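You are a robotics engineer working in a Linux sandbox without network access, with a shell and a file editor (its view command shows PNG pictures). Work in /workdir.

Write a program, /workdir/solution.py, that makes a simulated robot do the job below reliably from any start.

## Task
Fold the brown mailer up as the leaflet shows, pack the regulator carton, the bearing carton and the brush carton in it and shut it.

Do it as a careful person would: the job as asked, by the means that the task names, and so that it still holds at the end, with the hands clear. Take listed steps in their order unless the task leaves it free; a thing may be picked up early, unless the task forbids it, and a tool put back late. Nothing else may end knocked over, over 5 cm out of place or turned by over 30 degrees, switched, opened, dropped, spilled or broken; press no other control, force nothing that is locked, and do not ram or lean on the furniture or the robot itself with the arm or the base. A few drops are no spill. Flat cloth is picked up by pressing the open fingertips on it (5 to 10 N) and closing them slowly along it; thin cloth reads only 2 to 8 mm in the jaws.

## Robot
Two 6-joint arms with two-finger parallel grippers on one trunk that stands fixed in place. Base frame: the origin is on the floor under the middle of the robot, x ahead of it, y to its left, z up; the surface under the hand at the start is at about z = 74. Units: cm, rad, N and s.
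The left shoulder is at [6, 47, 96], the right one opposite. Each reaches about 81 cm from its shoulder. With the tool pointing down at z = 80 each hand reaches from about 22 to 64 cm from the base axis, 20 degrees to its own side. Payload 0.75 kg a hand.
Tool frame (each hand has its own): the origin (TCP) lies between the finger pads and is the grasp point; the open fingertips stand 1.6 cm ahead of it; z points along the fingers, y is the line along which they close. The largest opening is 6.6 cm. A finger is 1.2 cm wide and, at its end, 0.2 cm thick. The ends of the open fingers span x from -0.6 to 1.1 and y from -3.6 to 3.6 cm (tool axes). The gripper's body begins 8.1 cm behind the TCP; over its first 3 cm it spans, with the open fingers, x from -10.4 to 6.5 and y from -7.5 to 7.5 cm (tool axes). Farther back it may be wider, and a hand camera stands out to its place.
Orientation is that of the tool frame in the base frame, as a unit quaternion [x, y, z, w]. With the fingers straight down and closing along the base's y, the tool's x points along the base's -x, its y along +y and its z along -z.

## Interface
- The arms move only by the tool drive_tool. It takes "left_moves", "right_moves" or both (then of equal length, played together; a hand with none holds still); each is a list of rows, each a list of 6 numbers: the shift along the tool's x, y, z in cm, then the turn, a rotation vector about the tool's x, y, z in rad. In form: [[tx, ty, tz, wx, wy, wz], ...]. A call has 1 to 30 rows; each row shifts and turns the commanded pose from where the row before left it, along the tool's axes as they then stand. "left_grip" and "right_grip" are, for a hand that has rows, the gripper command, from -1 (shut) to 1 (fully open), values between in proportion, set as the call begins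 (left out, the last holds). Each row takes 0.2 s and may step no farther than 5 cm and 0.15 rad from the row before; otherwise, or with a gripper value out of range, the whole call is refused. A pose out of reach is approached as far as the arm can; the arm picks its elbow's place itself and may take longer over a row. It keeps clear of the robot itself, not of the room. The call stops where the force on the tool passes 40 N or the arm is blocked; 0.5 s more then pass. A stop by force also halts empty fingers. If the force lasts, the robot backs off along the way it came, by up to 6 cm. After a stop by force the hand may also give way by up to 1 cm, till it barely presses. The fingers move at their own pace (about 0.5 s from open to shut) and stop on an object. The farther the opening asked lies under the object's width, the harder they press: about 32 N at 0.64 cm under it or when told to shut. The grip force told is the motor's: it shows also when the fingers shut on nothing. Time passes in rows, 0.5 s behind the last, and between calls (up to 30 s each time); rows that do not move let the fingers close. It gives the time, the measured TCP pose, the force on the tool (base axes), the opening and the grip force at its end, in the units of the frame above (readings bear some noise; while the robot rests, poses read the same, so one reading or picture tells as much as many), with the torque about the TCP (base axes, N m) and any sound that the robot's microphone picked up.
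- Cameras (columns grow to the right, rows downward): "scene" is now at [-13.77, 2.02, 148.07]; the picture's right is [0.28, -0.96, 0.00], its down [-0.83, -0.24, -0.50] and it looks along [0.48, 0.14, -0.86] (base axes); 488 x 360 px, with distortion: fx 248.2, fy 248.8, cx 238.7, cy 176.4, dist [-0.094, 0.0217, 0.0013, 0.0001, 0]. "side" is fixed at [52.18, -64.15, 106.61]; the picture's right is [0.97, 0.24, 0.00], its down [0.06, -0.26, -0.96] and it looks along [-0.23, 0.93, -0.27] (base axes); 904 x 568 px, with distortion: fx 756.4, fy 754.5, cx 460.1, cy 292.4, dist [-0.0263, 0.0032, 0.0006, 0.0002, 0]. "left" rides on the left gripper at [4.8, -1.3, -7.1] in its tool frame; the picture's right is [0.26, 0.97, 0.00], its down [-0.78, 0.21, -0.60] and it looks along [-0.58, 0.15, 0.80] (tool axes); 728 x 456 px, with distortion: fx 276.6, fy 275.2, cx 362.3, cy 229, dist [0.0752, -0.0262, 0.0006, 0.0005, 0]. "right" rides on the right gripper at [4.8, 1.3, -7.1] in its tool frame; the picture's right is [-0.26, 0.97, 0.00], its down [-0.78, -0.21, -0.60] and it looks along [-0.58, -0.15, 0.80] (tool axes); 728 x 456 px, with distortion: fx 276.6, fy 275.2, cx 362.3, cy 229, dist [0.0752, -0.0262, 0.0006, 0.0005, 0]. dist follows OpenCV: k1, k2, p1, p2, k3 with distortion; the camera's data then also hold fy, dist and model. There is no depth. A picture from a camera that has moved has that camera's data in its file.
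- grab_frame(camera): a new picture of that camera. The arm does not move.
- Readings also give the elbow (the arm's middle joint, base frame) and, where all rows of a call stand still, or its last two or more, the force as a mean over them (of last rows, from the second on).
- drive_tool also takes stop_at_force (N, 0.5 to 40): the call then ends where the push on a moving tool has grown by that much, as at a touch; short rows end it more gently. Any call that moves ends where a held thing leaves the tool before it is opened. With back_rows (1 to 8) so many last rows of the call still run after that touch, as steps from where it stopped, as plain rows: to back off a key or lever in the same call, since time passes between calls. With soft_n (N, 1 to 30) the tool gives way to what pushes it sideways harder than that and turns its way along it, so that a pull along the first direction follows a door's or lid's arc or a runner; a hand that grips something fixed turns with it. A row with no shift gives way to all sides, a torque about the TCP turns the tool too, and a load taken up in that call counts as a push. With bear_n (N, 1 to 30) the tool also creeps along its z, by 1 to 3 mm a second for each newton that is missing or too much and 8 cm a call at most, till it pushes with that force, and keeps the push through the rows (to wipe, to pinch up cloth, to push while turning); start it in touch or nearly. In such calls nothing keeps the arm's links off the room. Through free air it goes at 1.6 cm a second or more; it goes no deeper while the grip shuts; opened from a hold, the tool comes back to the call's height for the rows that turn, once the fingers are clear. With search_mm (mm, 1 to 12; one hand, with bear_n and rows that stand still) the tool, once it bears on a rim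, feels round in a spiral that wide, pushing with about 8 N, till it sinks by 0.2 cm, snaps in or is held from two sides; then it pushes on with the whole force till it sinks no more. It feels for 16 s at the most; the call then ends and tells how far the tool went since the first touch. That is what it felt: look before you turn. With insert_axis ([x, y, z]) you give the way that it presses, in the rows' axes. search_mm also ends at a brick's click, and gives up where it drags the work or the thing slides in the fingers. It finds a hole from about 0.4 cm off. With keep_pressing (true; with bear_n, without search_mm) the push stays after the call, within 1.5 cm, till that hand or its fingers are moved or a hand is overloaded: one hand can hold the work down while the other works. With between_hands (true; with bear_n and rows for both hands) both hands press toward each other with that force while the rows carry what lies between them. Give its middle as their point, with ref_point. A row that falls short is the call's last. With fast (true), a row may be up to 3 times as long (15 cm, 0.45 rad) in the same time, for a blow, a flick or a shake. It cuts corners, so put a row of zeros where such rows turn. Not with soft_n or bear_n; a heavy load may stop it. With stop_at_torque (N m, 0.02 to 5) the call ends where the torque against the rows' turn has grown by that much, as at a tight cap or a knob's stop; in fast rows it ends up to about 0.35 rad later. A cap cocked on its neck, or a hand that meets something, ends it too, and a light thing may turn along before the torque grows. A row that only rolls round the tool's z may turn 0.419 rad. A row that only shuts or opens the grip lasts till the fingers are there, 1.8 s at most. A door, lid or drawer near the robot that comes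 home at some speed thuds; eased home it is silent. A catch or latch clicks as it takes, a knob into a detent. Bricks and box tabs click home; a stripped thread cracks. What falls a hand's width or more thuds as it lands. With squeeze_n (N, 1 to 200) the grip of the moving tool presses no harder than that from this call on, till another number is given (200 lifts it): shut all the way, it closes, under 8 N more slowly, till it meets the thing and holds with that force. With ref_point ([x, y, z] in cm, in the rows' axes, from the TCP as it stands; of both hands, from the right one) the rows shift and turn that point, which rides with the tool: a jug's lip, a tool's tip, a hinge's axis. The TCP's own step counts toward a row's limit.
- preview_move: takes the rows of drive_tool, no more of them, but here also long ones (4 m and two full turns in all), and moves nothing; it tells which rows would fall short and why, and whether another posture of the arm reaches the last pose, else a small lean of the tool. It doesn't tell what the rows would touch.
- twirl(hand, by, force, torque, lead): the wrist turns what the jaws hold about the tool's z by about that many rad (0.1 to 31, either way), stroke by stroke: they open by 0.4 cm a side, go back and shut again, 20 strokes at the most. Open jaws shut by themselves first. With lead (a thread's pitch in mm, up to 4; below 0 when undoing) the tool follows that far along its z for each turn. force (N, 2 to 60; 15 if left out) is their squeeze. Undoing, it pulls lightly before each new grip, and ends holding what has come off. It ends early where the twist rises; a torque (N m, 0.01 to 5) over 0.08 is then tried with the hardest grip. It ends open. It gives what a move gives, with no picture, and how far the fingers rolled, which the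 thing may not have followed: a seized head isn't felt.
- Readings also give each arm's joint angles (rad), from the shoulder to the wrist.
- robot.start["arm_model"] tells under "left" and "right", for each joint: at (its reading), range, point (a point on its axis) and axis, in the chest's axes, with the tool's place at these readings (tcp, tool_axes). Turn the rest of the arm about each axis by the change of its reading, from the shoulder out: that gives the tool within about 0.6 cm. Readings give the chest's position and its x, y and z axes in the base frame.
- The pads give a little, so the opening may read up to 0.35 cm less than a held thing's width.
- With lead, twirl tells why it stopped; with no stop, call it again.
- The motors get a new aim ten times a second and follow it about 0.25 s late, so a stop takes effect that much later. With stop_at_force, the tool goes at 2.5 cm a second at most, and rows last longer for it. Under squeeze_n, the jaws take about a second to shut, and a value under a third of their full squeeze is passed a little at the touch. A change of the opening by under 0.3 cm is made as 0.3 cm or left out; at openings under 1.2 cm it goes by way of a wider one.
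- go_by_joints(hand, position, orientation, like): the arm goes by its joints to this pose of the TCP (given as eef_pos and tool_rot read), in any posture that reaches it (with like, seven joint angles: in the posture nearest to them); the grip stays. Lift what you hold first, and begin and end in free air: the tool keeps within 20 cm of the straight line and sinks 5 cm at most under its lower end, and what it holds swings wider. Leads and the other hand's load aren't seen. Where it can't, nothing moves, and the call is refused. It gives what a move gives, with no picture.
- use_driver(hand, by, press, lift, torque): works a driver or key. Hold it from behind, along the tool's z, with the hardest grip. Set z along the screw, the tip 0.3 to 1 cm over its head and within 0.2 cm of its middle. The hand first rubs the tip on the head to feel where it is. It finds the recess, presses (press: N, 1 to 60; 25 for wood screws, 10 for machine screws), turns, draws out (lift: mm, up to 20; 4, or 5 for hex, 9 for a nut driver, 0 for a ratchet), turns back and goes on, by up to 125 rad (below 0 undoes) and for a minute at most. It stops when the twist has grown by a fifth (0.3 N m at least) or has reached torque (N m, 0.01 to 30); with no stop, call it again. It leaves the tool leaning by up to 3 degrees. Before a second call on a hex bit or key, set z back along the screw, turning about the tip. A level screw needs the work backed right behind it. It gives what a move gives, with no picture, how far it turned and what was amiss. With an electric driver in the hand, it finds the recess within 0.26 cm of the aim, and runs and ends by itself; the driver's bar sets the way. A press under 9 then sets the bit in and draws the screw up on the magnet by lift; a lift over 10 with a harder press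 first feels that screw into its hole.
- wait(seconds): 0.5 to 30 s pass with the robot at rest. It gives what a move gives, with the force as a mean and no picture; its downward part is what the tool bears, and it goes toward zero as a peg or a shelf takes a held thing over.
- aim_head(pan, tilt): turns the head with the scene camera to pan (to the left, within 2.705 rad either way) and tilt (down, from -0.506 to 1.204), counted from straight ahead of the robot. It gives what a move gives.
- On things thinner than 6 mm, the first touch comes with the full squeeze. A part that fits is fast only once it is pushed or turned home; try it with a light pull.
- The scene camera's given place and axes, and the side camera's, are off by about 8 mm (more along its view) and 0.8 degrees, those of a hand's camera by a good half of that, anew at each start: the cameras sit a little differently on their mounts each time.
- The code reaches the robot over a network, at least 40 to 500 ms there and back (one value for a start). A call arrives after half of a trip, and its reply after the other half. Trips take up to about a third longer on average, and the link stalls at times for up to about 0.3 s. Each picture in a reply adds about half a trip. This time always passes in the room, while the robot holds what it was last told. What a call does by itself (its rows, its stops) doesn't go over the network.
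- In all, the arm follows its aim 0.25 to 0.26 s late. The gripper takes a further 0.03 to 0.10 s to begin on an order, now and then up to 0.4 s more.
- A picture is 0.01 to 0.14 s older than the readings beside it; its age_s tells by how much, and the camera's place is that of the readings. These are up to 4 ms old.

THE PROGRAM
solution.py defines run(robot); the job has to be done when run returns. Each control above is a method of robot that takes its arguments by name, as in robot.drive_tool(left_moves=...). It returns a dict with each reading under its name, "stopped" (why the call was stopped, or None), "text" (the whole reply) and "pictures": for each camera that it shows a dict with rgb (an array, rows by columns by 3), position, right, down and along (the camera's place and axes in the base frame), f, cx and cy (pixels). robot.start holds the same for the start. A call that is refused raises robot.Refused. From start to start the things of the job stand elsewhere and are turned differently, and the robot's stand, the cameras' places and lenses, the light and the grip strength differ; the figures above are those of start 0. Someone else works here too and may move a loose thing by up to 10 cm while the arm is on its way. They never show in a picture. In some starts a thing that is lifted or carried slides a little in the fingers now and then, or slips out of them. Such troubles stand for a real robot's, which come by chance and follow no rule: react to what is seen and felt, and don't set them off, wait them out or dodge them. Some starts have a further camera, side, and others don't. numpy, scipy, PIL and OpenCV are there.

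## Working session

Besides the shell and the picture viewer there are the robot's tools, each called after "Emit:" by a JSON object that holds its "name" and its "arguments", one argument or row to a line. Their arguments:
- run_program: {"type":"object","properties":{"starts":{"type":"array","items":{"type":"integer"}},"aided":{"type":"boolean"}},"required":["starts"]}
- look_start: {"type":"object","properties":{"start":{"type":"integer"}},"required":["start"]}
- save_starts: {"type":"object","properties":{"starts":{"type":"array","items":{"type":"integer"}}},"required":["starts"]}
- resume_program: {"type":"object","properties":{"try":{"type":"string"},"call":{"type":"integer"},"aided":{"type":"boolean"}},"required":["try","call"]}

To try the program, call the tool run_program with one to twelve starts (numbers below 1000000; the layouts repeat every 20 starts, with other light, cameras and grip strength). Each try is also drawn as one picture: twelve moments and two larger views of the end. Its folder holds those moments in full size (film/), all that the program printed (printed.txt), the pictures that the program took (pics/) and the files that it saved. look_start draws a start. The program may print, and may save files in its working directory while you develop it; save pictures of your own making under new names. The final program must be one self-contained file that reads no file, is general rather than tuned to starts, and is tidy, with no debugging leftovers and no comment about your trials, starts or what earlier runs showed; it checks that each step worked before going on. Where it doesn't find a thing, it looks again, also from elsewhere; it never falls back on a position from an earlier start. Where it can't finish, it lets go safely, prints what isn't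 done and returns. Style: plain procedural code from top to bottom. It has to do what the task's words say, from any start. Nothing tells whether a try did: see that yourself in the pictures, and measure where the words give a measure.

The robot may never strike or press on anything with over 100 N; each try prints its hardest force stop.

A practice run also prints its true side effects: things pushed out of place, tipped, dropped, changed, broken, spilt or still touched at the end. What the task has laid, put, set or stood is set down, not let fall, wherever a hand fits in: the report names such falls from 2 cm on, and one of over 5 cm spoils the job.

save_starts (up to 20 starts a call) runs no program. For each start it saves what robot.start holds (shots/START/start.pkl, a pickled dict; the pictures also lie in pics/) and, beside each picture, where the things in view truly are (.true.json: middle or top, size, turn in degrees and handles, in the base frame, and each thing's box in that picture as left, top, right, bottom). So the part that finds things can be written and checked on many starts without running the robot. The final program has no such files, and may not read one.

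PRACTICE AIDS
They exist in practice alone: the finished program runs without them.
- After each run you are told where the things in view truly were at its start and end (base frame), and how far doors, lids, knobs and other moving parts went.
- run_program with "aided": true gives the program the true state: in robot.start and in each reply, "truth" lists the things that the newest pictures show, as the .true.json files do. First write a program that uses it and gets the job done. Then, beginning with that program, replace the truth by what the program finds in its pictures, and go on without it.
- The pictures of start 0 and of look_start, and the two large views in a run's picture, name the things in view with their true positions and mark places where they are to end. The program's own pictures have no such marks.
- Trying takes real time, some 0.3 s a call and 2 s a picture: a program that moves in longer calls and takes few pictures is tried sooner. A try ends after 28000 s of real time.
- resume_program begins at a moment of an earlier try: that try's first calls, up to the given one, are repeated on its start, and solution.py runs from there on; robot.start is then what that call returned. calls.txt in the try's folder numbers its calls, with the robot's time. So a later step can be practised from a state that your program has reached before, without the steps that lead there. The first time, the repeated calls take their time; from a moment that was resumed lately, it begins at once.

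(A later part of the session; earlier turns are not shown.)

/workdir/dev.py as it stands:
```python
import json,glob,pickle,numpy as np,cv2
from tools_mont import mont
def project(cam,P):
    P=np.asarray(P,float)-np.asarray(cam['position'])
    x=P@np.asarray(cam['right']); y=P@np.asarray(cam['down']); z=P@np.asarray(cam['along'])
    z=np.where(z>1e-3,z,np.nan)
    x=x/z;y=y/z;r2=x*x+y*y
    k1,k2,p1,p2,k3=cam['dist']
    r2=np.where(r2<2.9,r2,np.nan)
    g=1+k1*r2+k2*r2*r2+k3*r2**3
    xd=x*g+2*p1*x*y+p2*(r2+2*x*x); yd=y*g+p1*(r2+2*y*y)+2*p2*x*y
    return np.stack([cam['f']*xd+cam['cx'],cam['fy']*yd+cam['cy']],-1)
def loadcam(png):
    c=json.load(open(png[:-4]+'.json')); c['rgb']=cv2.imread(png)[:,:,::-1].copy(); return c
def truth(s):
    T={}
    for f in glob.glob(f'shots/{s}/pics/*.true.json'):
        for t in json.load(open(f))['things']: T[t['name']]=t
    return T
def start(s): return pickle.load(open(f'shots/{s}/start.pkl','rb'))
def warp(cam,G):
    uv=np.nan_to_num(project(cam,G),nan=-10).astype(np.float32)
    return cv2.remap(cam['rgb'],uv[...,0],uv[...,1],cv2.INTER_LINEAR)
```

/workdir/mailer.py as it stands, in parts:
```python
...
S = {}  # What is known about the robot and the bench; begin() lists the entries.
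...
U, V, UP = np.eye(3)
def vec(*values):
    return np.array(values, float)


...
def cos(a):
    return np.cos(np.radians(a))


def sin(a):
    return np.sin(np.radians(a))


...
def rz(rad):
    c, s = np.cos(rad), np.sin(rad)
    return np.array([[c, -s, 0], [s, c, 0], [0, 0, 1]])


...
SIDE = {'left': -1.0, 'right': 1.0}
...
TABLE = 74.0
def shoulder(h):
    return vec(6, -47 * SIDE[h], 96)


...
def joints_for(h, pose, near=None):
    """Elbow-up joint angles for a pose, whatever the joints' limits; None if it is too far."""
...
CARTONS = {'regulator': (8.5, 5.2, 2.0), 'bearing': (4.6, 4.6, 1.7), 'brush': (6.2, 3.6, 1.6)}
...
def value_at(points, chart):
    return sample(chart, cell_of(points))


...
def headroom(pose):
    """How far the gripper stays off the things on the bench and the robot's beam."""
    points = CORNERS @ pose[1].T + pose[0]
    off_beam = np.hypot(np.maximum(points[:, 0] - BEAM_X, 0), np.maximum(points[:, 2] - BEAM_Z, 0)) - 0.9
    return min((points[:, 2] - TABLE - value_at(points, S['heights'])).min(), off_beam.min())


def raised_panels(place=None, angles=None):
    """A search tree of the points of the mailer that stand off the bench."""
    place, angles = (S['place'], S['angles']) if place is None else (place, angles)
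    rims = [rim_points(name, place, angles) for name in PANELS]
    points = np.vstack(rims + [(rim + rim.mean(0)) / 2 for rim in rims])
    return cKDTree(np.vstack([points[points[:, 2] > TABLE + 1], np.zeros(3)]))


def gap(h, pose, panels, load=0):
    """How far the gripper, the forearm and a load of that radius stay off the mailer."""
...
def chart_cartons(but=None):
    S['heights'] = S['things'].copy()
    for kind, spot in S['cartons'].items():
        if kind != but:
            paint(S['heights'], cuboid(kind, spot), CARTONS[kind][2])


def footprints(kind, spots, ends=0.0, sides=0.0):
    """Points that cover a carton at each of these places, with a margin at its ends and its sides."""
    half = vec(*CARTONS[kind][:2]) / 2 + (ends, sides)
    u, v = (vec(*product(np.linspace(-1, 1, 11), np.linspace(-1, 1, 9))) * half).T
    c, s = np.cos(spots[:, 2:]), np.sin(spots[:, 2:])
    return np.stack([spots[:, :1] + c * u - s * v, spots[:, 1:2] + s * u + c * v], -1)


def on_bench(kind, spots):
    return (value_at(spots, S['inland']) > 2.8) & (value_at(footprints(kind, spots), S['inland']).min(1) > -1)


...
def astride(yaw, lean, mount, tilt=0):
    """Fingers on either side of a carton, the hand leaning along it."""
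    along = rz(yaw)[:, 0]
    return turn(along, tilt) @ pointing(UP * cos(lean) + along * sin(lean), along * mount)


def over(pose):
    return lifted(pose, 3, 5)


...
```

```bash
cd /workdir && cat tmp/wrapper.py && cat devrun.py && cat sm.sh && cat dry2.py
```

```text
import sys
sys.path.insert(0, '/workdir')
import devrun
def run(robot):
    devrun.run(robot)
"""Logging wrapper round mailer.py for practice runs."""
import sys, pickle, glob, re, traceback, cv2, numpy as np
sys.path.insert(0, '/workdir')
import mailer as M
from mailer import S
D = dict(calls=0, T={}, views=0, prev={}, last=None, file=None, time=0)
def note(*a):
    print(re.sub(r' +', ' ', ' '.join(str(np.round(x, 2) if isinstance(x, (np.ndarray, float)) else x) for x in a)).replace('[ ', '[').replace(' ]', ']'), file=D['file'], flush=True)
class Spy:
    def __init__(s, robot): s.robot, s.Refused, s.start = robot, robot.Refused, robot.start; s.see(robot.start)
    def see(s, r):
        if 'truth' in r: D['T'].update({t['name'].replace('brown mailer', '').strip(): t for t in r['truth']})
        D['time'] = r.get('time', D['time']); return r
    def __getattr__(s, name):
        def call(**a):
            try: r = getattr(s.robot, name)(**a)
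            except s.Refused as e: note('REFUSED', where(), str(e)[:200]); raise
            D['calls'] += 1; return s.see(r)
        return call
def where(skip=('move', 'drive', 'goto', 'descend', 'press', 'lift_off', 'pinch', 'track', 'sight', 'locate', 'reconsider', 'shoot', '<lambda>', '<genexpr>', 'spy')):
    fs = [f for f in traceback.extract_stack() if f.filename.endswith('mailer.py')]; top = [f for f in fs if f.name not in skip] or fs
    return f'{top[-1].name}:{top[-1].lineno}' if top else ''
def changes(all_=False):
    T = D['T']; out = ''
    if '' not in T: return ''
    m = T['']; p = [*m['centre'], m['yaw'], m['tilt']]
    if all_ or D['last'] is None or (np.abs(np.subtract(p, D['last'])) > (0.25, 0.25, 0.25, 0.9, 1.5)).any(): D['last'] = p; out = f'@{p[0]},{p[1]},{p[2]} {p[3]:.0f}/{p[4]:.0f} '
    for n, t in T.items():
        k = ''.join(w[0] for w in n.split())
        if 'now' in t and (abs(t['now'] - D['prev'].get(k, 0)) > 1.9 or all_ and abs(t['now']) > 1.5): D['prev'][k] = t['now']; out += f"{k}={t['now']:.0f} "
        if n.endswith(' carton') and np.abs(np.subtract(t['centre'], D['prev'].get(n, t['centre']))).max() > 0.4: out += f"{n[:3]}{t['centre']}{t['yaw']:.0f}/{t.get('tilt', 0):.0f} "; D['prev'][n] = t['centre']
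        if n.endswith(' carton'): D['prev'].setdefault(n, t['centre'])
    return out
def wrap(name):
    def deco(f):
        g = getattr(M, name); setattr(M, name, lambda *a, **k: f(g, *a, **k))
    return deco
def save(pic, tag, draw):
    D['views'] += 1; im = pic['rgb'][:, :, ::-1].copy(); draw(im, M.lens(pic)[0]); cv2.putText(im, f"{D['views']} {tag} call {D['calls']}", (5, 20), 0, 0.6, (255, 255, 255), 2); cv2.imwrite(f"view_{D['views']:03d}.jpg", im)
    return D['views']
def dump(pic, *extra):
    pickle.dump(({k: v for k, v in pic.items() if k not in ('edge', 'bench', 'card', 'label', 'paper', *M.CARTONS)}, {k: S[k] for k in ('place', 'angles', 'estimate', 'covariance', 'offset', 'aim')}, D['T'], *extra), open(f"view_{D['views'] + 1:03d}.pkl", 'wb'))
def mailer_lines(im, project):
    for k in M.PANELS: cv2.polylines(im, [(project(M.rim_points(k, S['place'], S['angles'])) * 4).round().astype(np.int32)], True, (255, 255, 0), 1, cv2.LINE_AA, 2)
def instrument():
    @wrap('move')
    def _(f, h, path, *a, **k):
        n = D['calls']; goal = path[-1][0]; ok = f(h, path, *a, **k); r = S['reading']; B = M.rz(S['place'][2])
        extra = [l[:130] for l in r['text'].split('\n') if not re.match(r'stops so far|left_|right_|chest|head|time|(left|right) joints', l)]
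        note(D['calls'], where(), h[0], M.local_tip(h).round(1), 'e', ((M.tip(h)[0] - goal) @ B).round(1), 'F', (r[h + '_contact_force'] @ B).round(0).astype(int), 'w', M.width(h), *(('M', (r[h + '_moment'] @ B)[:2]) if 'straddle' in where() else ()), changes(), *extra, *([] if ok else ['STOP']))
        for c in D.get('watch', ()): cv2.imwrite(f"w_{D['calls']:03d}_{c}.jpg", M.shoot(c)['rgb'][..., ::-1])
        return ok
    @wrap('locate')
    def _(f, pic, loose, *a):
        dump(pic, loose, *a); ok = f(pic, loose, *a); T = D['T'].get(''); p = S['place'] * (1, 1, 57.3)
        note('  view', save(pic, pic['camera'], mailer_lines), where(), pic['camera'], '' if ok else 'REJECTED', f"wrong={100 * M.misfit(pic, M.lens(pic)[0], S['place'], S['angles']):.1f}", p, *[f"{k}={S['angles'][k]:.1f}" for k in loose], *(('err', p - M.vec(*T['centre'][:2], T['yaw'])) if T else ()), changes())
        return ok
    @wrap('reconsider')
    def _(f, pic, doubts):
        if not doubts: return False
        project, old = M.lens(pic)[0], dict(S['angles'])
        def agree(a):
            i = M.silhouette(project, S['place'], a, pic['card'].shape) > 0; return pic['card'][i].sum() - pic['bench'][i].sum()
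        base = agree(old); changed = f(pic, doubts)
        note('  doubts', *([save(pic, 'doubt', mailer_lines)] if 'wing' in str(doubts) else []), where(), [round(float(100 * (agree({**old, **d}) / base - 1)), 1) for d in doubts], *(('CHANGED', {k: v for k, v in S['angles'].items() if v != old[k]}) if changed else ()))
        return changed
    @wrap('find_mailer')
    def _(f, pic, span):
        got = f(pic, span); note('  find_mailer', where(), float(got[0]), got[1] is not None and got[1] * (1, 1, 57.3)); return got
    @wrap('find_carton')
    def _(f, pic, kind, near):
        dump(pic, kind, near); score, spot = f(pic, kind, near); T = D['T'].get(kind + ' carton')
        draw = lambda im, project: spot is None or cv2.polylines(im, [(cv2.convexHull(project(M.cuboid(kind, spot)).astype(np.float32)) * 4).astype(np.int32)], True, (0, 0, 255), 1, cv2.LINE_AA, 2)
        note('  view', save(pic, kind, draw), where(), pic['camera'], kind, float(score), spot is not None and spot * (1, 1, 57.3), 'true', T and (T['centre'], T['yaw'])); return score, spot
    @wrap('seen_in_tray')
    def _(f, h, kind):
        shoot = M.shoot; M.shoot = lambda c: (lambda p: (dump(p), save(p, 'tray', mailer_lines), p)[2])(shoot(c))
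        try: area = f(h, kind)
        finally: M.shoot = shoot
        note('  view', D['views'], 'in tray', kind, float(area), changes()); return area
    @wrap('pick')
    def _(f, kind, job):
        note('  pick', kind, *[f'{k}={job[k]}' for k in ('hand', 'lean', 'mount', 'tilt')], job.get('goal')); ok = f(kind, job)
        if not ok: note('PICK FAILED')
        return ok
    @wrap('put')
    def _(f, *a):
        ok = f(*a)
        if not ok: note('CARTON LOST')
        return ok
def mark(n):
    note('MARK', n, M.STEPS[n - 1][0], '| call', D['calls'], 't', D['time'], changes(True))
    pickle.dump(({k: v for k, v in S.items() if k != 'robot'}, {k: v for k, v in D.items() if k != 'file'}), open(f'mk_{n:02d}.pkl', 'wb'))
def resume(robot):
    key = lambda r: np.r_[r['left_eef_pos'], r['right_eef_pos']]; best = (0.6, None)
    for f in sorted(glob.glob('/workdir/runs/*/mk_*.pkl'), reverse=True):
        s, d = pickle.load(open(f, 'rb')); off = abs(key(s['reading']) - key(robot.start)).max()
        if abs(d['time'] - robot.start['time']) < 2 and off < best[0] - 0.005: best = off, f, s, d
    S.update(best[2]); D.update(best[3]); note('resumed', best[1]); return int(best[1][-6:-4])
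def run(robot, until=99, then=None):
    D['file'] = open('log.txt', 'w'); instrument(); robot = Spy(robot); M.begin(robot)
    first = resume(robot) if robot.start['time'] > 1 else 0
    try:
        for n in range(first, min(until, len(M.STEPS))): M.STEPS[n][1](); mark(n + 1)
        if then: then()
    except Exception as e:
        note('FAILED', [(f.name, f.lineno) for f in traceback.extract_tb(e.__traceback__)][1:], repr(e)[:200]); M.let_go()
#!/bin/bash
for d in runs/$1*; do echo "== $d"; grep -nE 'MARK|FAILED|REJECTED|CHANGED|LOST|STOP|REFUSED|in tray' $d/log.txt | sed -E 's/(MARK [0-9]+) [^|]*\|/\1/' | awk '/MARK/{n=$2; if (n<18) {m=m" "n":"$4; next}} {print substr($0,1,230)} END{print "marks" m}'; done; date
"""Geometric dry run of mailer.py: python dry2.py START"""
import sys, pickle, traceback, numpy as np
import mailer as M
from mailer import S, SIDE, vec, rz, Rotation
from dev import start, truth
from scipy.spatial import cKDTree
def hexa(a, b, n=0.7):
    out = []
    for t in np.linspace(0, 1, max(2, int(abs(a[4]-b[4])/n)+2)):
        x0, x1, y0, y1, z = np.array(a)*(1-t)+np.array(b)*t
        X, Y = np.meshgrid(np.linspace(x0, x1, max(2, int(abs(x1-x0)/n)+2)), np.linspace(y0, y1, max(2, int(abs(y1-y0)/n)+2))); k = np.ones(X.shape, bool)
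        if 0 < t < 1: k[1:-1, 1:-1] = False
        out.append(np.c_[X[k], Y[k], np.full(k.sum(), z)])
    return np.vstack(out)
FING = np.vstack([hexa((-.6, .6, 0, .2, 1.6), (-2.6, 3.0, 0.1, 2.5, -3.7), .5), hexa((-2.6, 3.0, .1, 2.5, -3.7), (-2.6, 3.0, .1, 2.5, -8), .8)])
BODY = np.vstack([hexa((-3.5, 3.5, -7.5, 7.5, -8), (-3.5, 3.5, -7.5, 7.5, -10.5)), hexa((3.5, 6.5, -2.8, 2.8, -8), (3.5, 6.5, -2.8, 2.8, -10)), hexa((-12, -4, -2.7, 2.7, -9.3), (-12, -4, -2.7, 2.7, -14)), hexa((-3, 3, -3, 3, -10.5), (-3, 3, -3, 3, -22), 1.2)])
def cloud(p, R, w):
    F = np.vstack([FING+[0, w/2, 0], (FING+[0, w/2, 0])*[1, -1, 1]]); return F@R.T+p, BODY@R.T+p
def pdist(P, name):
    R, t = M.placed(name, S['place'], S['angles']); Q = (P-t)@R; A = np.array(M.PANELS[name][3], float); B = np.roll(A, -1, 0); D = B-A
    d = Q[:, None, :2]-A; k = np.clip((d*D).sum(-1)/((D*D).sum(-1)+1e-9), 0, 1); e = np.linalg.norm(d-k[..., None]*D, axis=-1).min(1)
    cr = ((A[:, 1] > Q[:, None, 1]) != (B[:, 1] > Q[:, None, 1])) & (d[..., 0] < D[:, 0]*d[..., 1]/np.where(D[:, 1] == 0, 1e-9, D[:, 1])); e[cr.sum(1) % 2 == 1] = 0
    return np.hypot(e, Q[:, 2]-0.15).min()-0.15
BAD, W, C = {}, {h: 6.6 for h in SIDE}, dict(t=0, calls=0, pics=0, stage=0, margin=0.45)
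def callers(): return [f.name for f in traceback.extract_stack() if f.filename.endswith('mailer.py')][::-1]
def move(h, path, jaws=None, step=3.0, free=False, **o):
    plan = M.plan_rows(h, M.fill_in(h, path, step)); st = callers(); C['t'] += 0.2 * len(plan) + 0.7; C['calls'] += 1; worst = {}
    def low(k, v): worst[h[0] + k] = min(worst.get(h[0] + k, 99), v)
    for a, b in zip(plan, plan[1:]):
        if np.linalg.norm(a[2][0] - b[2][0]) > 5 or np.linalg.norm(M.rotation_between(a[2][1], b[2][1])) > 0.15: print('!!! ROW TOO LONG', st[:2])
    if jaws is not None: W[h] = jaws or {'rock': 6.1, 'roll_side': 0.85, 'pinch': 0.2}.get(st[0], W[h] if st[0] == 'put' else M.CARTONS[C['kind']][1] - 0.1 if st[0] == 'pick' else 0)
    other = cKDTree(np.vstack(cloud(*M.tcp_at(M.OTHER[h], S['aim'][M.OTHER[h]]), W[M.OTHER[h]])))
    for q, *_ in plan[1::2] + plan[-1:]:
        F, B = cloud(*M.tcp_at(h, q), W[h]); A = np.vstack([F, B]); e, w = M.links(h, q)[:2]
        low(':reach', 60.6 - np.linalg.norm(w - M.shoulder(h))); low(':q5', abs(q[4]) * 5); low(':table', B[:, 2].min() - 76); low(':hands', other.query(A, distance_upper_bound=5)[0].min())
        low(':beam', np.hypot(np.maximum(A[:, 0] - 17.7, 0), np.maximum(A[:, 2] - 83.3, 0)).min())
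        ring = np.array([(3.2*np.cos(t), 3.2*np.sin(t), -1) for t in np.arange(0, 6.2, 0.8)] + [(0, 0, -3.4)]); Q = np.vstack([A[::5], (np.linspace(w, e, 9)[:, None] + ring).reshape(-1, 3)]); H = M.value_at(Q, S['heights'])
        if (H > 3).any(): low(':stand', ((Q[:, 2] - 74 - H)[H > 3]).min() / 2.4 - 1)
        for name in M.PANELS:
            if M.rim_points(name, S['place'], S['angles'])[:, 2].max() > 74.5 and (st[0] in ('goto', 'travel') or st[0] in ('put', 'pack', 'pick', 'rock')):
                low('b:' + name, pdist(B, name))
                if st[0] in ('goto', 'travel'): low('f:' + name, pdist(F, name))
    for k, v in worst.items():
        if v < C['margin']: d = BAD.setdefault((C['stage'], '<'.join(st[:2])), {}); d[k] = min(d.get(k, 9), round(float(v), 1))
    S['aim'][h], S['lead'][h], S['command'][h], S['push'][h] = plan[-1]; q = S['aim'][h] - S['offset'][h]; p, R = M.tcp_at(h, q)
    if st[0] == 'roll_side' and o.get('squeeze_n') == 8: S['clicks'] = 2
    S['reading'] = {**S['reading'], h + '_eef_pos': p, h + '_tool_rot': Rotation.from_matrix(R).as_quat(), h + '_joint angles': np.insert(q, 2, 0), h + '_grip_width': W[h], h + '_moment': M.tcp_at(h, q)[1][:, 0] * 0 + C.get('moment', 0)}
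    return True
class Robot:
    Refused = KeyError
    def grab_frame(s, camera): C['pics'] += 1; return {'pictures': {camera: s.start['pictures']['scene']}}
def patch(n):
    T = truth(n); robot = Robot(); robot.start = start(n); M.begin(robot); pick = M.pick; place = lambda t: vec(*t['centre'][:2], np.radians(t['yaw']))
    straddle = M.straddle; M.straddle = lambda h, panel, spare: (C.update(moment=-rz(S['place'][2]) @ np.cross(M.EDGES[panel][1], M.UP)), straddle(h, panel, spare))[1]
    M.move = move; M.locate = lambda *a: True; M.reconsider = lambda *a: False; M.seen_in_tray = lambda *a: 9
    M.find_mailer = lambda pic, span: (1, place(T['brown mailer']) if span == 180 else S['place'])
    M.find_carton = lambda pic, kind, near: (1, near if near is not None else S['cartons'].get(kind, place(T[kind + ' carton'])))
    M.pick = lambda kind, job: (C.update(kind=kind), pick(kind, job))[1]
    M.chart_things = lambda pic, inland: (lambda H: H * ((inland > 2) | (H > 3)))(np.load(f'tmp/relief_{n}.npy'))
if __name__ == '__main__':
    n = int(sys.argv[1]); patch(n % 20); first = 0
    if len(sys.argv) > 2:
        s, _ = pickle.load(open(sys.argv[2], 'rb')); S.update(s); first = int(sys.argv[2][-6:-4]); C['margin'] = 1.2; W.update({h: M.width(h) for h in SIDE})
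    try:
        for C['stage'] in range(first, int(sys.argv[3]) if len(sys.argv) > 3 else len(M.STEPS)): M.STEPS[C['stage']][1]()
    except Exception as e: print('FAILED', [(f.name, f.lineno) for f in traceback.extract_tb(e.__traceback__)][1:], repr(e))
    for k, v in BAD.items(): print('  ', *k, ' '.join(f'{a}={b}' for a, b in v.items()))
    print('time', round(C['t']), 'calls', C['calls'], 'pics', C['pics'])
```

```bash
cd /workdir && grep -n "rake\|lower_onto" runs/076_start100/log.txt runs/073_start39/log.txt runs/070_start8/log.txt runs/07*_start14/log.txt runs/070_start0/log.txt 2>/dev/null | grep -v "view" | grep rake | cut -c1-190; grep -H "MARK" runs/076_start100/log.txt runs/073_start39/log.txt runs/070_start8/log.txt | grep -E "MARK (1|2|12|13|14) " | cut -c1-110; ls runs | tail -50 | tr '\n' ' '
```

```text
runs/076_start100/log.txt:490:480 rake:1143 l [-2.1 24.9 2.] e [0.1 0.1 0.4] F [-4 -4 11] w 0.0 
runs/076_start100/log.txt:491:481 rake:1144 l [-2.1 24.9 2.] e [0. 0. 0.] F [-4 -4 7] w 0.0 
runs/076_start100/log.txt:492:482 rake:1147 l [-7.8 18.1 0.3] e [-0.6 -0.5 -1.7] F [4 6 -2] w 0.0 bru[54.6, 8.3, 75.8]-143/90 
runs/076_start100/log.txt:493:483 rake:1149 l [-7.8 17.9 2.9] e [0. -0.2 -0.4] F [2 3 -3] w 0.0 
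runs/076_start100/log.txt:494:484 rake:1150 l [-8.7 16.9 9.] e [0.2 0. -0.1] F [4 5 -2] w 6.61 
runs/073_start39/log.txt:331:318 rake:1136 r [16.5 33.2 2.7] e [-0.2 0.3 0.7] F [2 -6 11] w 0.0 
runs/073_start39/log.txt:332:319 rake:1137 r [16.5 33.2 2.7] e [-0. 0. -0.] F [1 -5 9] w 0.0 
runs/073_start39/log.txt:333:320 rake:1140 r [22.3 26.5 1.7] e [0.1 -0.5 -0.9] F [-1 3 0] w 0.0 reg[62.0, -18.8, 76.7]-50/52 
runs/073_start39/log.txt:334:321 rake:1142 r [22.8 26.3 4.1] e [0.5 -0.2 -0.6] F [-1 2 -3] w 0.0 reg[63.4, -17.6, 75.0]-50/0 
runs/073_start39/log.txt:335:322 rake:1143 r [23.8 24.8 10.2] e [0.1 -0.1 -0.] F [-2 5 -2] w 6.61 
runs/073_start39/log.txt:344:331 rake:1136 r [19.1 30.6 2.4] e [-0.1 0.1 0.4] F [0 -2 15] w 0.0 
runs/073_start39/log.txt:345:332 rake:1137 r [19.1 30.6 2.5] e [-0. -0. 0.] F [1 -3 7] w 0.0 
runs/073_start39/log.txt:346:333 rake:1140 r [23.1 22.7 0.8] e [0.3 -0.6 -1.6] F [-2 6 -2] w 0.0 reg[61.3, -18.5, 75.0]-45/0 
runs/073_start39/log.txt:347:334 rake:1142 r [22.9 22.7 3.5] e [-0.2 -0. -0.4] F [0 2 -3] w 0.0 
runs/073_start39/log.txt:348:335 rake:1143 r [23.6 21.7 9.4] e [0.1 -0.2 -0.4] F [-2 6 -2] w 6.55 
runs/070_start8/log.txt:425:411 rake:1124 l [-2. 30.4 2.4] e [0.3 0.2 0.8] F [-3 -5 15] w 0.0 
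runs/070_start8/log.txt:426:412 rake:1125 l [-2. 30.4 2.4] e [0. 0. 0.] F [0 1 13] w 0.0 
runs/070_start8/log.txt:427:413 rake:1128 l [-7.2 23.8 2.3] e [-0.1 0. -0.1] F [5 7 6] w 0.0 bru[55.7, 10.5, 74.8]-119/0 
runs/070_start8/log.txt:428:414 rake:1130 l [-7.7 23.2 3.9] e [-0.5 -0.6 -1.4] F [3 4 -2] w 0.0 
runs/070_start8/log.txt:429:415 rake:1131 l [-8.9 21.6 10.2] e [-0.1 0.1 -0.3] F [3 3 -2] w 6.57 
runs/071_start14/log.txt:405:389 rake:1136 r [9. 29.3 2.2] e [-0.1 0.4 0.6] F [1 -1 13] w 0.0 
runs/071_start14/log.txt:406:390 rake:1137 r [9. 29.3 2.2] e [-0. 0. 0.] F [1 0 10] w 0.0 
runs/071_start14/log.txt:407:391 rake:1140 r [13.4 22.4 2.1] e [-0.5 -0. -0.1] F [-6 7 4] w 0.0 bru[54.3, -12.4, 74.8]-43/0 
runs/071_start14/log.txt:408:392 rake:1142 r [13.1 22.1 4.6] e [-0.3 -0.4 -0.6] F [0 0 -2] w 0.0 
runs/071_start14/log.txt:409:393 rake:1143 r [14.7 21. 10.6] e [0.2 -0.1 -0.2] F [-4 4 -2] w 6.6 
runs/070_start0/log.txt:438:424 rake:1124 l [-1.9 25.3 2.1] e [0.1 0.2 0.5] F [-6 -7 16] w 0.0 
runs/070_start0/log.txt:439:425 rake:1125 l [-1.9 25.3 2.1] e [0. -0. 0.] F [-5 -4 11] w 0.0 
runs/070_start0/log.txt:440:426 rake:1128 l [-6.8 19.1 2.] e [0.3 0.1 -0.1] F [6 7 4] w 0.0 bru[51.7, 9.7, 74.8]-143/0 
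runs/070_start0/log.txt:441:427 rake:1130 l [-6.9 18.9 4.3] e [-0.1 -0.2 -0.7] F [-1 -1 -2] w 0.0 
runs/070_start0/log.txt:442:428 rake:1131 l [-8. 17.8 10.4] e [-0. 0. -0.3] F [3 5 -2] w 6.61 
runs/076_start100/log.txt:MARK 1 find the mailer | call 26 t 67.5 @28.9,13.6,74.1 -48/0 
runs/076_start100/log.txt:MARK 2 move the cartons out of its way | call 50 t 109.9 @28.9,13.6,74.1 -48/0 
runs/076_start100/log.txt:MARK 12 bring the tray to the packing place | call 418 t 893.4 @33.9,1.7,74.1 -89/0 
runs/076_start100/log.txt:MARK 13 pack the regulator carton | call 446 t 956.9 @33.9,1.7,74.1 -89/0 tf=10 lbe=
runs/076_start100/log.txt:MARK 14 pack the bearing carton | call 472 t 1010.3 @33.9,1.7,74.1 -89/0 tf=10 lbe=9
runs/073_start39/log.txt:MARK 1 find the mailer | call 25 t 60.1 @33.3,5.9,74.1 -35/0 
runs/073_start39/log.txt:MARK 2 move the cartons out of its way | call 29 t 60.1 @33.3,5.9,74.1 -35/0 
runs/073_start39/log.txt:MARK 12 bring the tray to the packing place | call 309 t 677.6 @33.9,1.7,74.1 -90/0 b
runs/073_start39/log.txt:MARK 13 pack the regulator carton | call 358 t 756.1 @33.9,1.7,74.1 -90/0 bw=89 lbe=9
runs/073_start39/log.txt:MARK 14 pack the bearing carton | call 381 t 807.4 @33.9,1.7,74.1 -90/0 bw=89 lbe=90 
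runs/070_start8/log.txt:MARK 1 find the mailer | call 25 t 59.2 @30.1,12.0,74.1 -27/0 
runs/070_start8/log.txt:MARK 2 move the cartons out of its way | call 66 t 123.1 @30.1,12.0,74.1 -27/0 
runs/070_start8/log.txt:MARK 12 bring the tray to the packing place | call 357 t 738.9 @32.8,1.9,74.1 -90/0 rf
runs/070_start8/log.txt:MARK 13 pack the regulator carton | call 379 t 778.4 @32.8,1.9,74.1 -90/0 rfe=90 fw=90
runs/070_start8/log.txt:MARK 14 pack the bearing carton | call 402 t 821.9 @32.8,2.1,74.1 -90/0 rfe=90 fw=90 b
064_start4 065_start2 065_start4 066_start4 067_start4 068_start4 069_start1 069_start4 069_start8 069_start9 070_start0 070_start21 070_start3 070_start5 070_start6 070_start8 071_start10 071_start13 071_start14 071_start17 071_start18 071_start7 072_start17 073_start20 073_start22 073_start25 073_start31 073_start32 073_start35 073_start36 073_start39 075_start100 075_start101 075_start102 075_start103 075_start104 075_start105 075_start106 075_start108 075_start109 075_start117 076_start100 076_start101 076_start105 077_start100 078_start100 079_start101 080_start101 081_start101 082_start101 
```

```bash
cd /workdir && cat > tmp/hook.py <<'EOF'
import sys, pickle, numpy as np
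sys.path.insert(0, '/workdir')
import mailer as M
from mailer import *
for f, kind in (('076_start100/mk_14', 'brush'), ('070_start8/mk_14', 'brush'), ('071_start14/mk_14', 'brush'), ('073_start39/mk_12', 'regulator'), ('070_start0/mk_14', 'brush')):
    try: s, d = pickle.load(open(f'runs/{f}.pkl', 'rb'))
    except Exception as e: print(f, e); continue
    S.clear(); S.update(s)
    T = d['T'][kind + ' carton']; spot = vec(*T['centre'][:2], np.radians(T['yaw']))
    print(f, spot.round(1), S['cartons'][kind].round(1), [round(float(np.linalg.norm((spot - shoulder(h))[:2])), 1) for h in SIDE], 'inland', value_at(spot[None], S['inland']))
    chart_cartons(but=kind); panels = raised_panels(); L, B, H = CARTONS[kind]
    for h in SIDE:
        for aside in (0, 15, -15, 30, -30, 45, -45):
            yaw = np.arctan2(*(shoulder(h)[:2] - spot[:2])[::-1]) + np.radians(aside); d = rz(yaw)[:, 0]
            th = yaw - spot[2]; r = min(L / 2 / max(abs(np.cos(th)), 1e-6), B / 2 / max(abs(np.sin(th)), 1e-6))
            E = vec(*spot[:2], TABLE + H) - r * d; out = []
            for lean in (20, 28, 35, 42, 48, 52, 56):
                p = E - 0.6 * (cos(lean) * d - sin(lean) * UP) - 1.3 * (sin(lean + 24) * d + cos(lean + 24) * UP)
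                pose = p, astride(yaw, lean, -1)
                sp = 60.6 - np.linalg.norm(p - pose[1][:, 2] * 21.57 - shoulder(h)); q = joints_for(h, pose)
                out.append(f"{lean}:{sp:.1f}/{headroom(pose):.1f}/{min(gap(h, pose, panels), gap(h, over(pose), panels)):.1f}/{q[4] if q is not None else 0:.2f}" if sp > 0 else '-')
            lane = spot + np.outer((3, 5.5, 8), d)
            if any(o != '-' for o in out): print('  ', h[0], aside, f'r={r:.1f} th={np.degrees(th) % 180:.0f}', 'lane', on_bench(kind, lane).all(), value_at(footprints(kind, lane, 0.5, 0.5), S['heights']).max().round(1), *out)
EOF
python tmp/hook.py
```

```text
076_start100/mk_14 [57.7  5.  -2.5] [57.4  5.   3.8] [66.6, 73.3] inland [33.05939]
   l 0 r=1.9 th=105 lane True 0.0 - 28:0.7/4.4/4.7/0.90 35:2.8/3.9/5.0/0.60 42:4.7/3.4/3.9/0.35 48:6.2/3.0/2.9/0.16 52:7.0/2.4/2.1/0.04 56:7.8/1.8/1.3/0.08
   l 15 r=2.1 th=120 lane True 0.0 - 28:0.2/4.4/3.5/0.99 35:2.3/3.9/3.6/0.67 42:4.1/3.4/2.5/0.46 48:5.5/3.0/1.3/0.32 52:6.3/2.5/0.4/0.27 56:7.0/1.9/-0.5/0.27
   l -15 r=1.8 th=90 lane True 0.0 - 28:0.5/4.4/5.2/0.95 35:2.5/3.9/5.9/0.66 42:4.4/3.4/5.5/0.45 48:5.7/3.0/4.8/0.31 52:6.5/2.5/4.3/0.27 56:7.2/1.9/4.0/0.28
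   l 30 r=2.5 th=135 lane True 0.0 - - 35:0.9/3.9/2.0/0.87 42:2.5/3.4/0.9/0.68 48:3.6/3.0/-0.7/0.58 52:4.3/2.5/-2.0/0.55 56:4.9/1.9/-2.7/0.54
   l -30 r=1.9 th=75 lane True 2.5 - - 35:1.5/3.9/6.6/0.83 42:3.0/3.3/6.8/0.66 48:4.2/2.2/6.9/0.57 52:4.8/1.3/6.9/0.55 56:5.4/0.5/6.9/0.54
   l 45 r=3.6 th=150 lane True 0.0 - - - - 48:0.8/3.0/-1.7/0.91 52:1.3/2.5/-3.0/0.87 56:1.7/1.9/-2.8/0.85
   l -45 r=2.1 th=60 lane True 2.5 - - - 42:0.9/3.4/7.4/0.95 48:1.7/2.3/8.1/0.87 52:2.2/2.2/8.3/0.85 56:2.6/1.9/8.6/0.84
070_start8/mk_14 [62.2  5.5 -2.1] [62.1  5.5  4.2] [69.9, 76.9] inland [29.62822]
   l 0 r=1.8 th=83 lane True 0.0 - - - 42:1.6/3.4/5.3/0.53 48:3.0/3.0/4.7/0.31 52:3.9/2.5/4.3/0.18 56:4.6/1.9/3.8/0.05
   l 15 r=1.8 th=98 lane True 0.0 - - - 42:1.1/3.4/3.7/0.62 48:2.5/3.0/3.0/0.43 52:3.3/2.5/2.4/0.34 56:4.0/1.9/1.7/0.29
   l -15 r=1.9 th=68 lane True 0.0 - - - 42:1.0/3.4/6.4/0.63 48:2.4/3.0/6.6/0.44 52:3.2/2.5/6.4/0.35 56:3.9/1.9/6.2/0.29
   l 30 r=1.9 th=113 lane True 0.0 - - - - 48:0.9/3.0/1.0/0.71 52:1.6/2.5/0.4/0.64 56:2.1/1.9/-0.4/0.59
   l -30 r=2.3 th=53 lane True 0.0 - - - - 48:0.6/3.0/7.6/0.73 52:1.3/2.5/8.0/0.65 56:1.9/1.9/8.3/0.60
071_start14/mk_14 [61.  -8.4 -0.8] [60.8 -8.3  5.5] [78.1, 67.2] inland [25.658766]
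   r 0 r=1.8 th=79 lane True 0.0 - 28:0.1/4.4/8.5/0.99 35:2.3/3.9/9.1/0.63 42:4.2/3.4/8.4/0.38 48:5.6/3.0/7.8/0.19 52:6.5/2.5/7.4/0.06 56:7.2/1.9/7.1/0.06
   r 15 r=1.8 th=94 lane True 0.9 - - 35:1.9/3.9/10.5/0.69 42:3.8/3.4/10.6/0.47 48:5.2/3.0/9.9/0.33 52:5.9/2.5/9.4/0.28 56:6.6/1.9/9.0/0.27
   r -15 r=2.0 th=64 lane True 0.0 - - 35:1.7/3.9/7.4/0.70 42:3.6/3.4/6.4/0.48 48:5.0/3.0/5.3/0.34 52:5.8/2.5/4.6/0.28 56:6.5/1.9/3.8/0.27
   r 30 r=1.9 th=109 lane True 2.5 - - 35:0.8/3.9/11.7/0.88 42:2.4/3.4/11.8/0.69 48:3.6/3.0/11.3/0.59 52:4.2/2.5/11.1/0.56 56:4.8/1.9/11.0/0.55
   r -30 r=2.4 th=49 lane True 0.0 - - 35:0.4/3.9/5.5/0.92 42:2.0/3.4/5.0/0.70 48:3.2/3.0/3.6/0.60 52:3.8/2.5/2.6/0.56 56:4.4/1.9/1.6/0.55
   r 45 r=2.2 th=124 lane True 2.5 - - - 42:0.3/1.9/13.1/1.01 48:1.1/1.1/13.4/0.90 52:1.6/0.6/13.4/0.87 56:2.0/0.1/13.5/0.86
   r -45 r=3.2 th=34 lane True 0.0 - - - - 48:0.5/3.0/1.8/0.94 52:1.0/2.5/1.1/0.89 56:1.4/1.9/0.2/0.86
073_start39/mk_12 [ 65.9 -15.4  -0.9] [ 65.8 -15.3   5.4] [86.5, 67.7] inland [24.882952]
   r 0 r=2.7 th=77 lane True 1.4 - - 35:0.9/4.3/13.7/0.74 42:2.9/3.8/13.6/0.46 48:4.3/3.4/13.2/0.25 52:5.2/2.9/12.9/0.12 56:5.9/2.3/12.6/0.00
   r 15 r=2.6 th=92 lane True 0.0 - - 35:0.7/4.3/15.1/0.80 42:2.5/3.8/15.6/0.54 48:3.9/3.4/15.0/0.37 52:4.7/2.9/14.6/0.30 56:5.4/2.3/14.3/0.27
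   r -15 r=2.9 th=62 lane True 1.6 - - 35:0.3/4.3/12.0/0.84 42:2.2/3.8/11.6/0.55 48:3.6/3.4/10.8/0.39 52:4.4/2.9/10.2/0.31 56:5.1/2.3/9.4/0.27
   r 30 r=2.7 th=107 lane True 2.5 - - - 42:1.3/3.8/16.8/0.75 48:2.4/3.4/16.5/0.63 52:3.1/2.9/16.4/0.58 56:3.7/2.3/16.3/0.56
   r -30 r=3.6 th=47 lane True 1.6 - - - 42:0.6/3.8/9.7/0.81 48:1.7/2.6/8.9/0.65 52:2.4/1.7/8.3/0.60 56:3.0/0.9/7.5/0.56
   r 45 r=3.1 th=122 lane True 2.5 - - - - 48:0.1/3.4/18.4/0.99 52:0.6/2.8/18.4/0.92 56:1.0/2.2/18.5/0.88
070_start0/mk_14 [57.7  5.  -2.5] [57.4  5.1  3.8] [66.6, 73.3] inland [33.05939]
   l 0 r=1.9 th=105 lane True 0.0 - 28:0.7/4.4/5.0/0.90 35:2.8/3.9/5.2/0.60 42:4.7/3.4/4.2/0.35 48:6.2/3.0/3.2/0.16 52:7.0/2.5/2.4/0.04 56:7.8/1.9/1.6/0.08
   l 15 r=2.1 th=120 lane True 0.0 - 28:0.2/4.4/3.6/0.99 35:2.3/3.9/3.9/0.67 42:4.1/3.4/2.7/0.46 48:5.5/3.0/1.5/0.32 52:6.3/2.5/0.6/0.27 56:7.0/1.9/-0.3/0.27
   l -15 r=1.8 th=90 lane True 0.0 - 28:0.5/4.4/5.3/0.95 35:2.5/3.9/6.1/0.66 42:4.4/3.4/5.8/0.45 48:5.7/3.0/5.1/0.31 52:6.5/2.5/4.7/0.27 56:7.2/1.9/4.3/0.28
   l 30 r=2.5 th=135 lane True 0.0 - - 35:0.9/3.9/2.2/0.87 42:2.5/3.4/1.2/0.68 48:3.6/3.0/-0.4/0.58 52:4.3/2.5/-1.7/0.55 56:4.9/1.9/-2.6/0.54
   l -30 r=1.9 th=75 lane True 0.0 - - 35:1.5/3.9/6.9/0.83 42:3.0/3.4/7.1/0.66 48:4.2/3.0/7.2/0.57 52:4.8/2.5/7.2/0.55 56:5.4/1.9/7.2/0.54
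   l 45 r=3.6 th=150 lane True 0.0 - - - - 48:0.8/3.0/-1.5/0.91 52:1.3/2.5/-2.8/0.87 56:1.7/1.9/-2.6/0.85
   l -45 r=2.1 th=60 lane True 0.0 - - - 42:0.9/3.4/7.6/0.95 48:1.7/3.0/8.3/0.87 52:2.2/2.5/8.7/0.85 56:2.6/1.9/8.9/0.84
```

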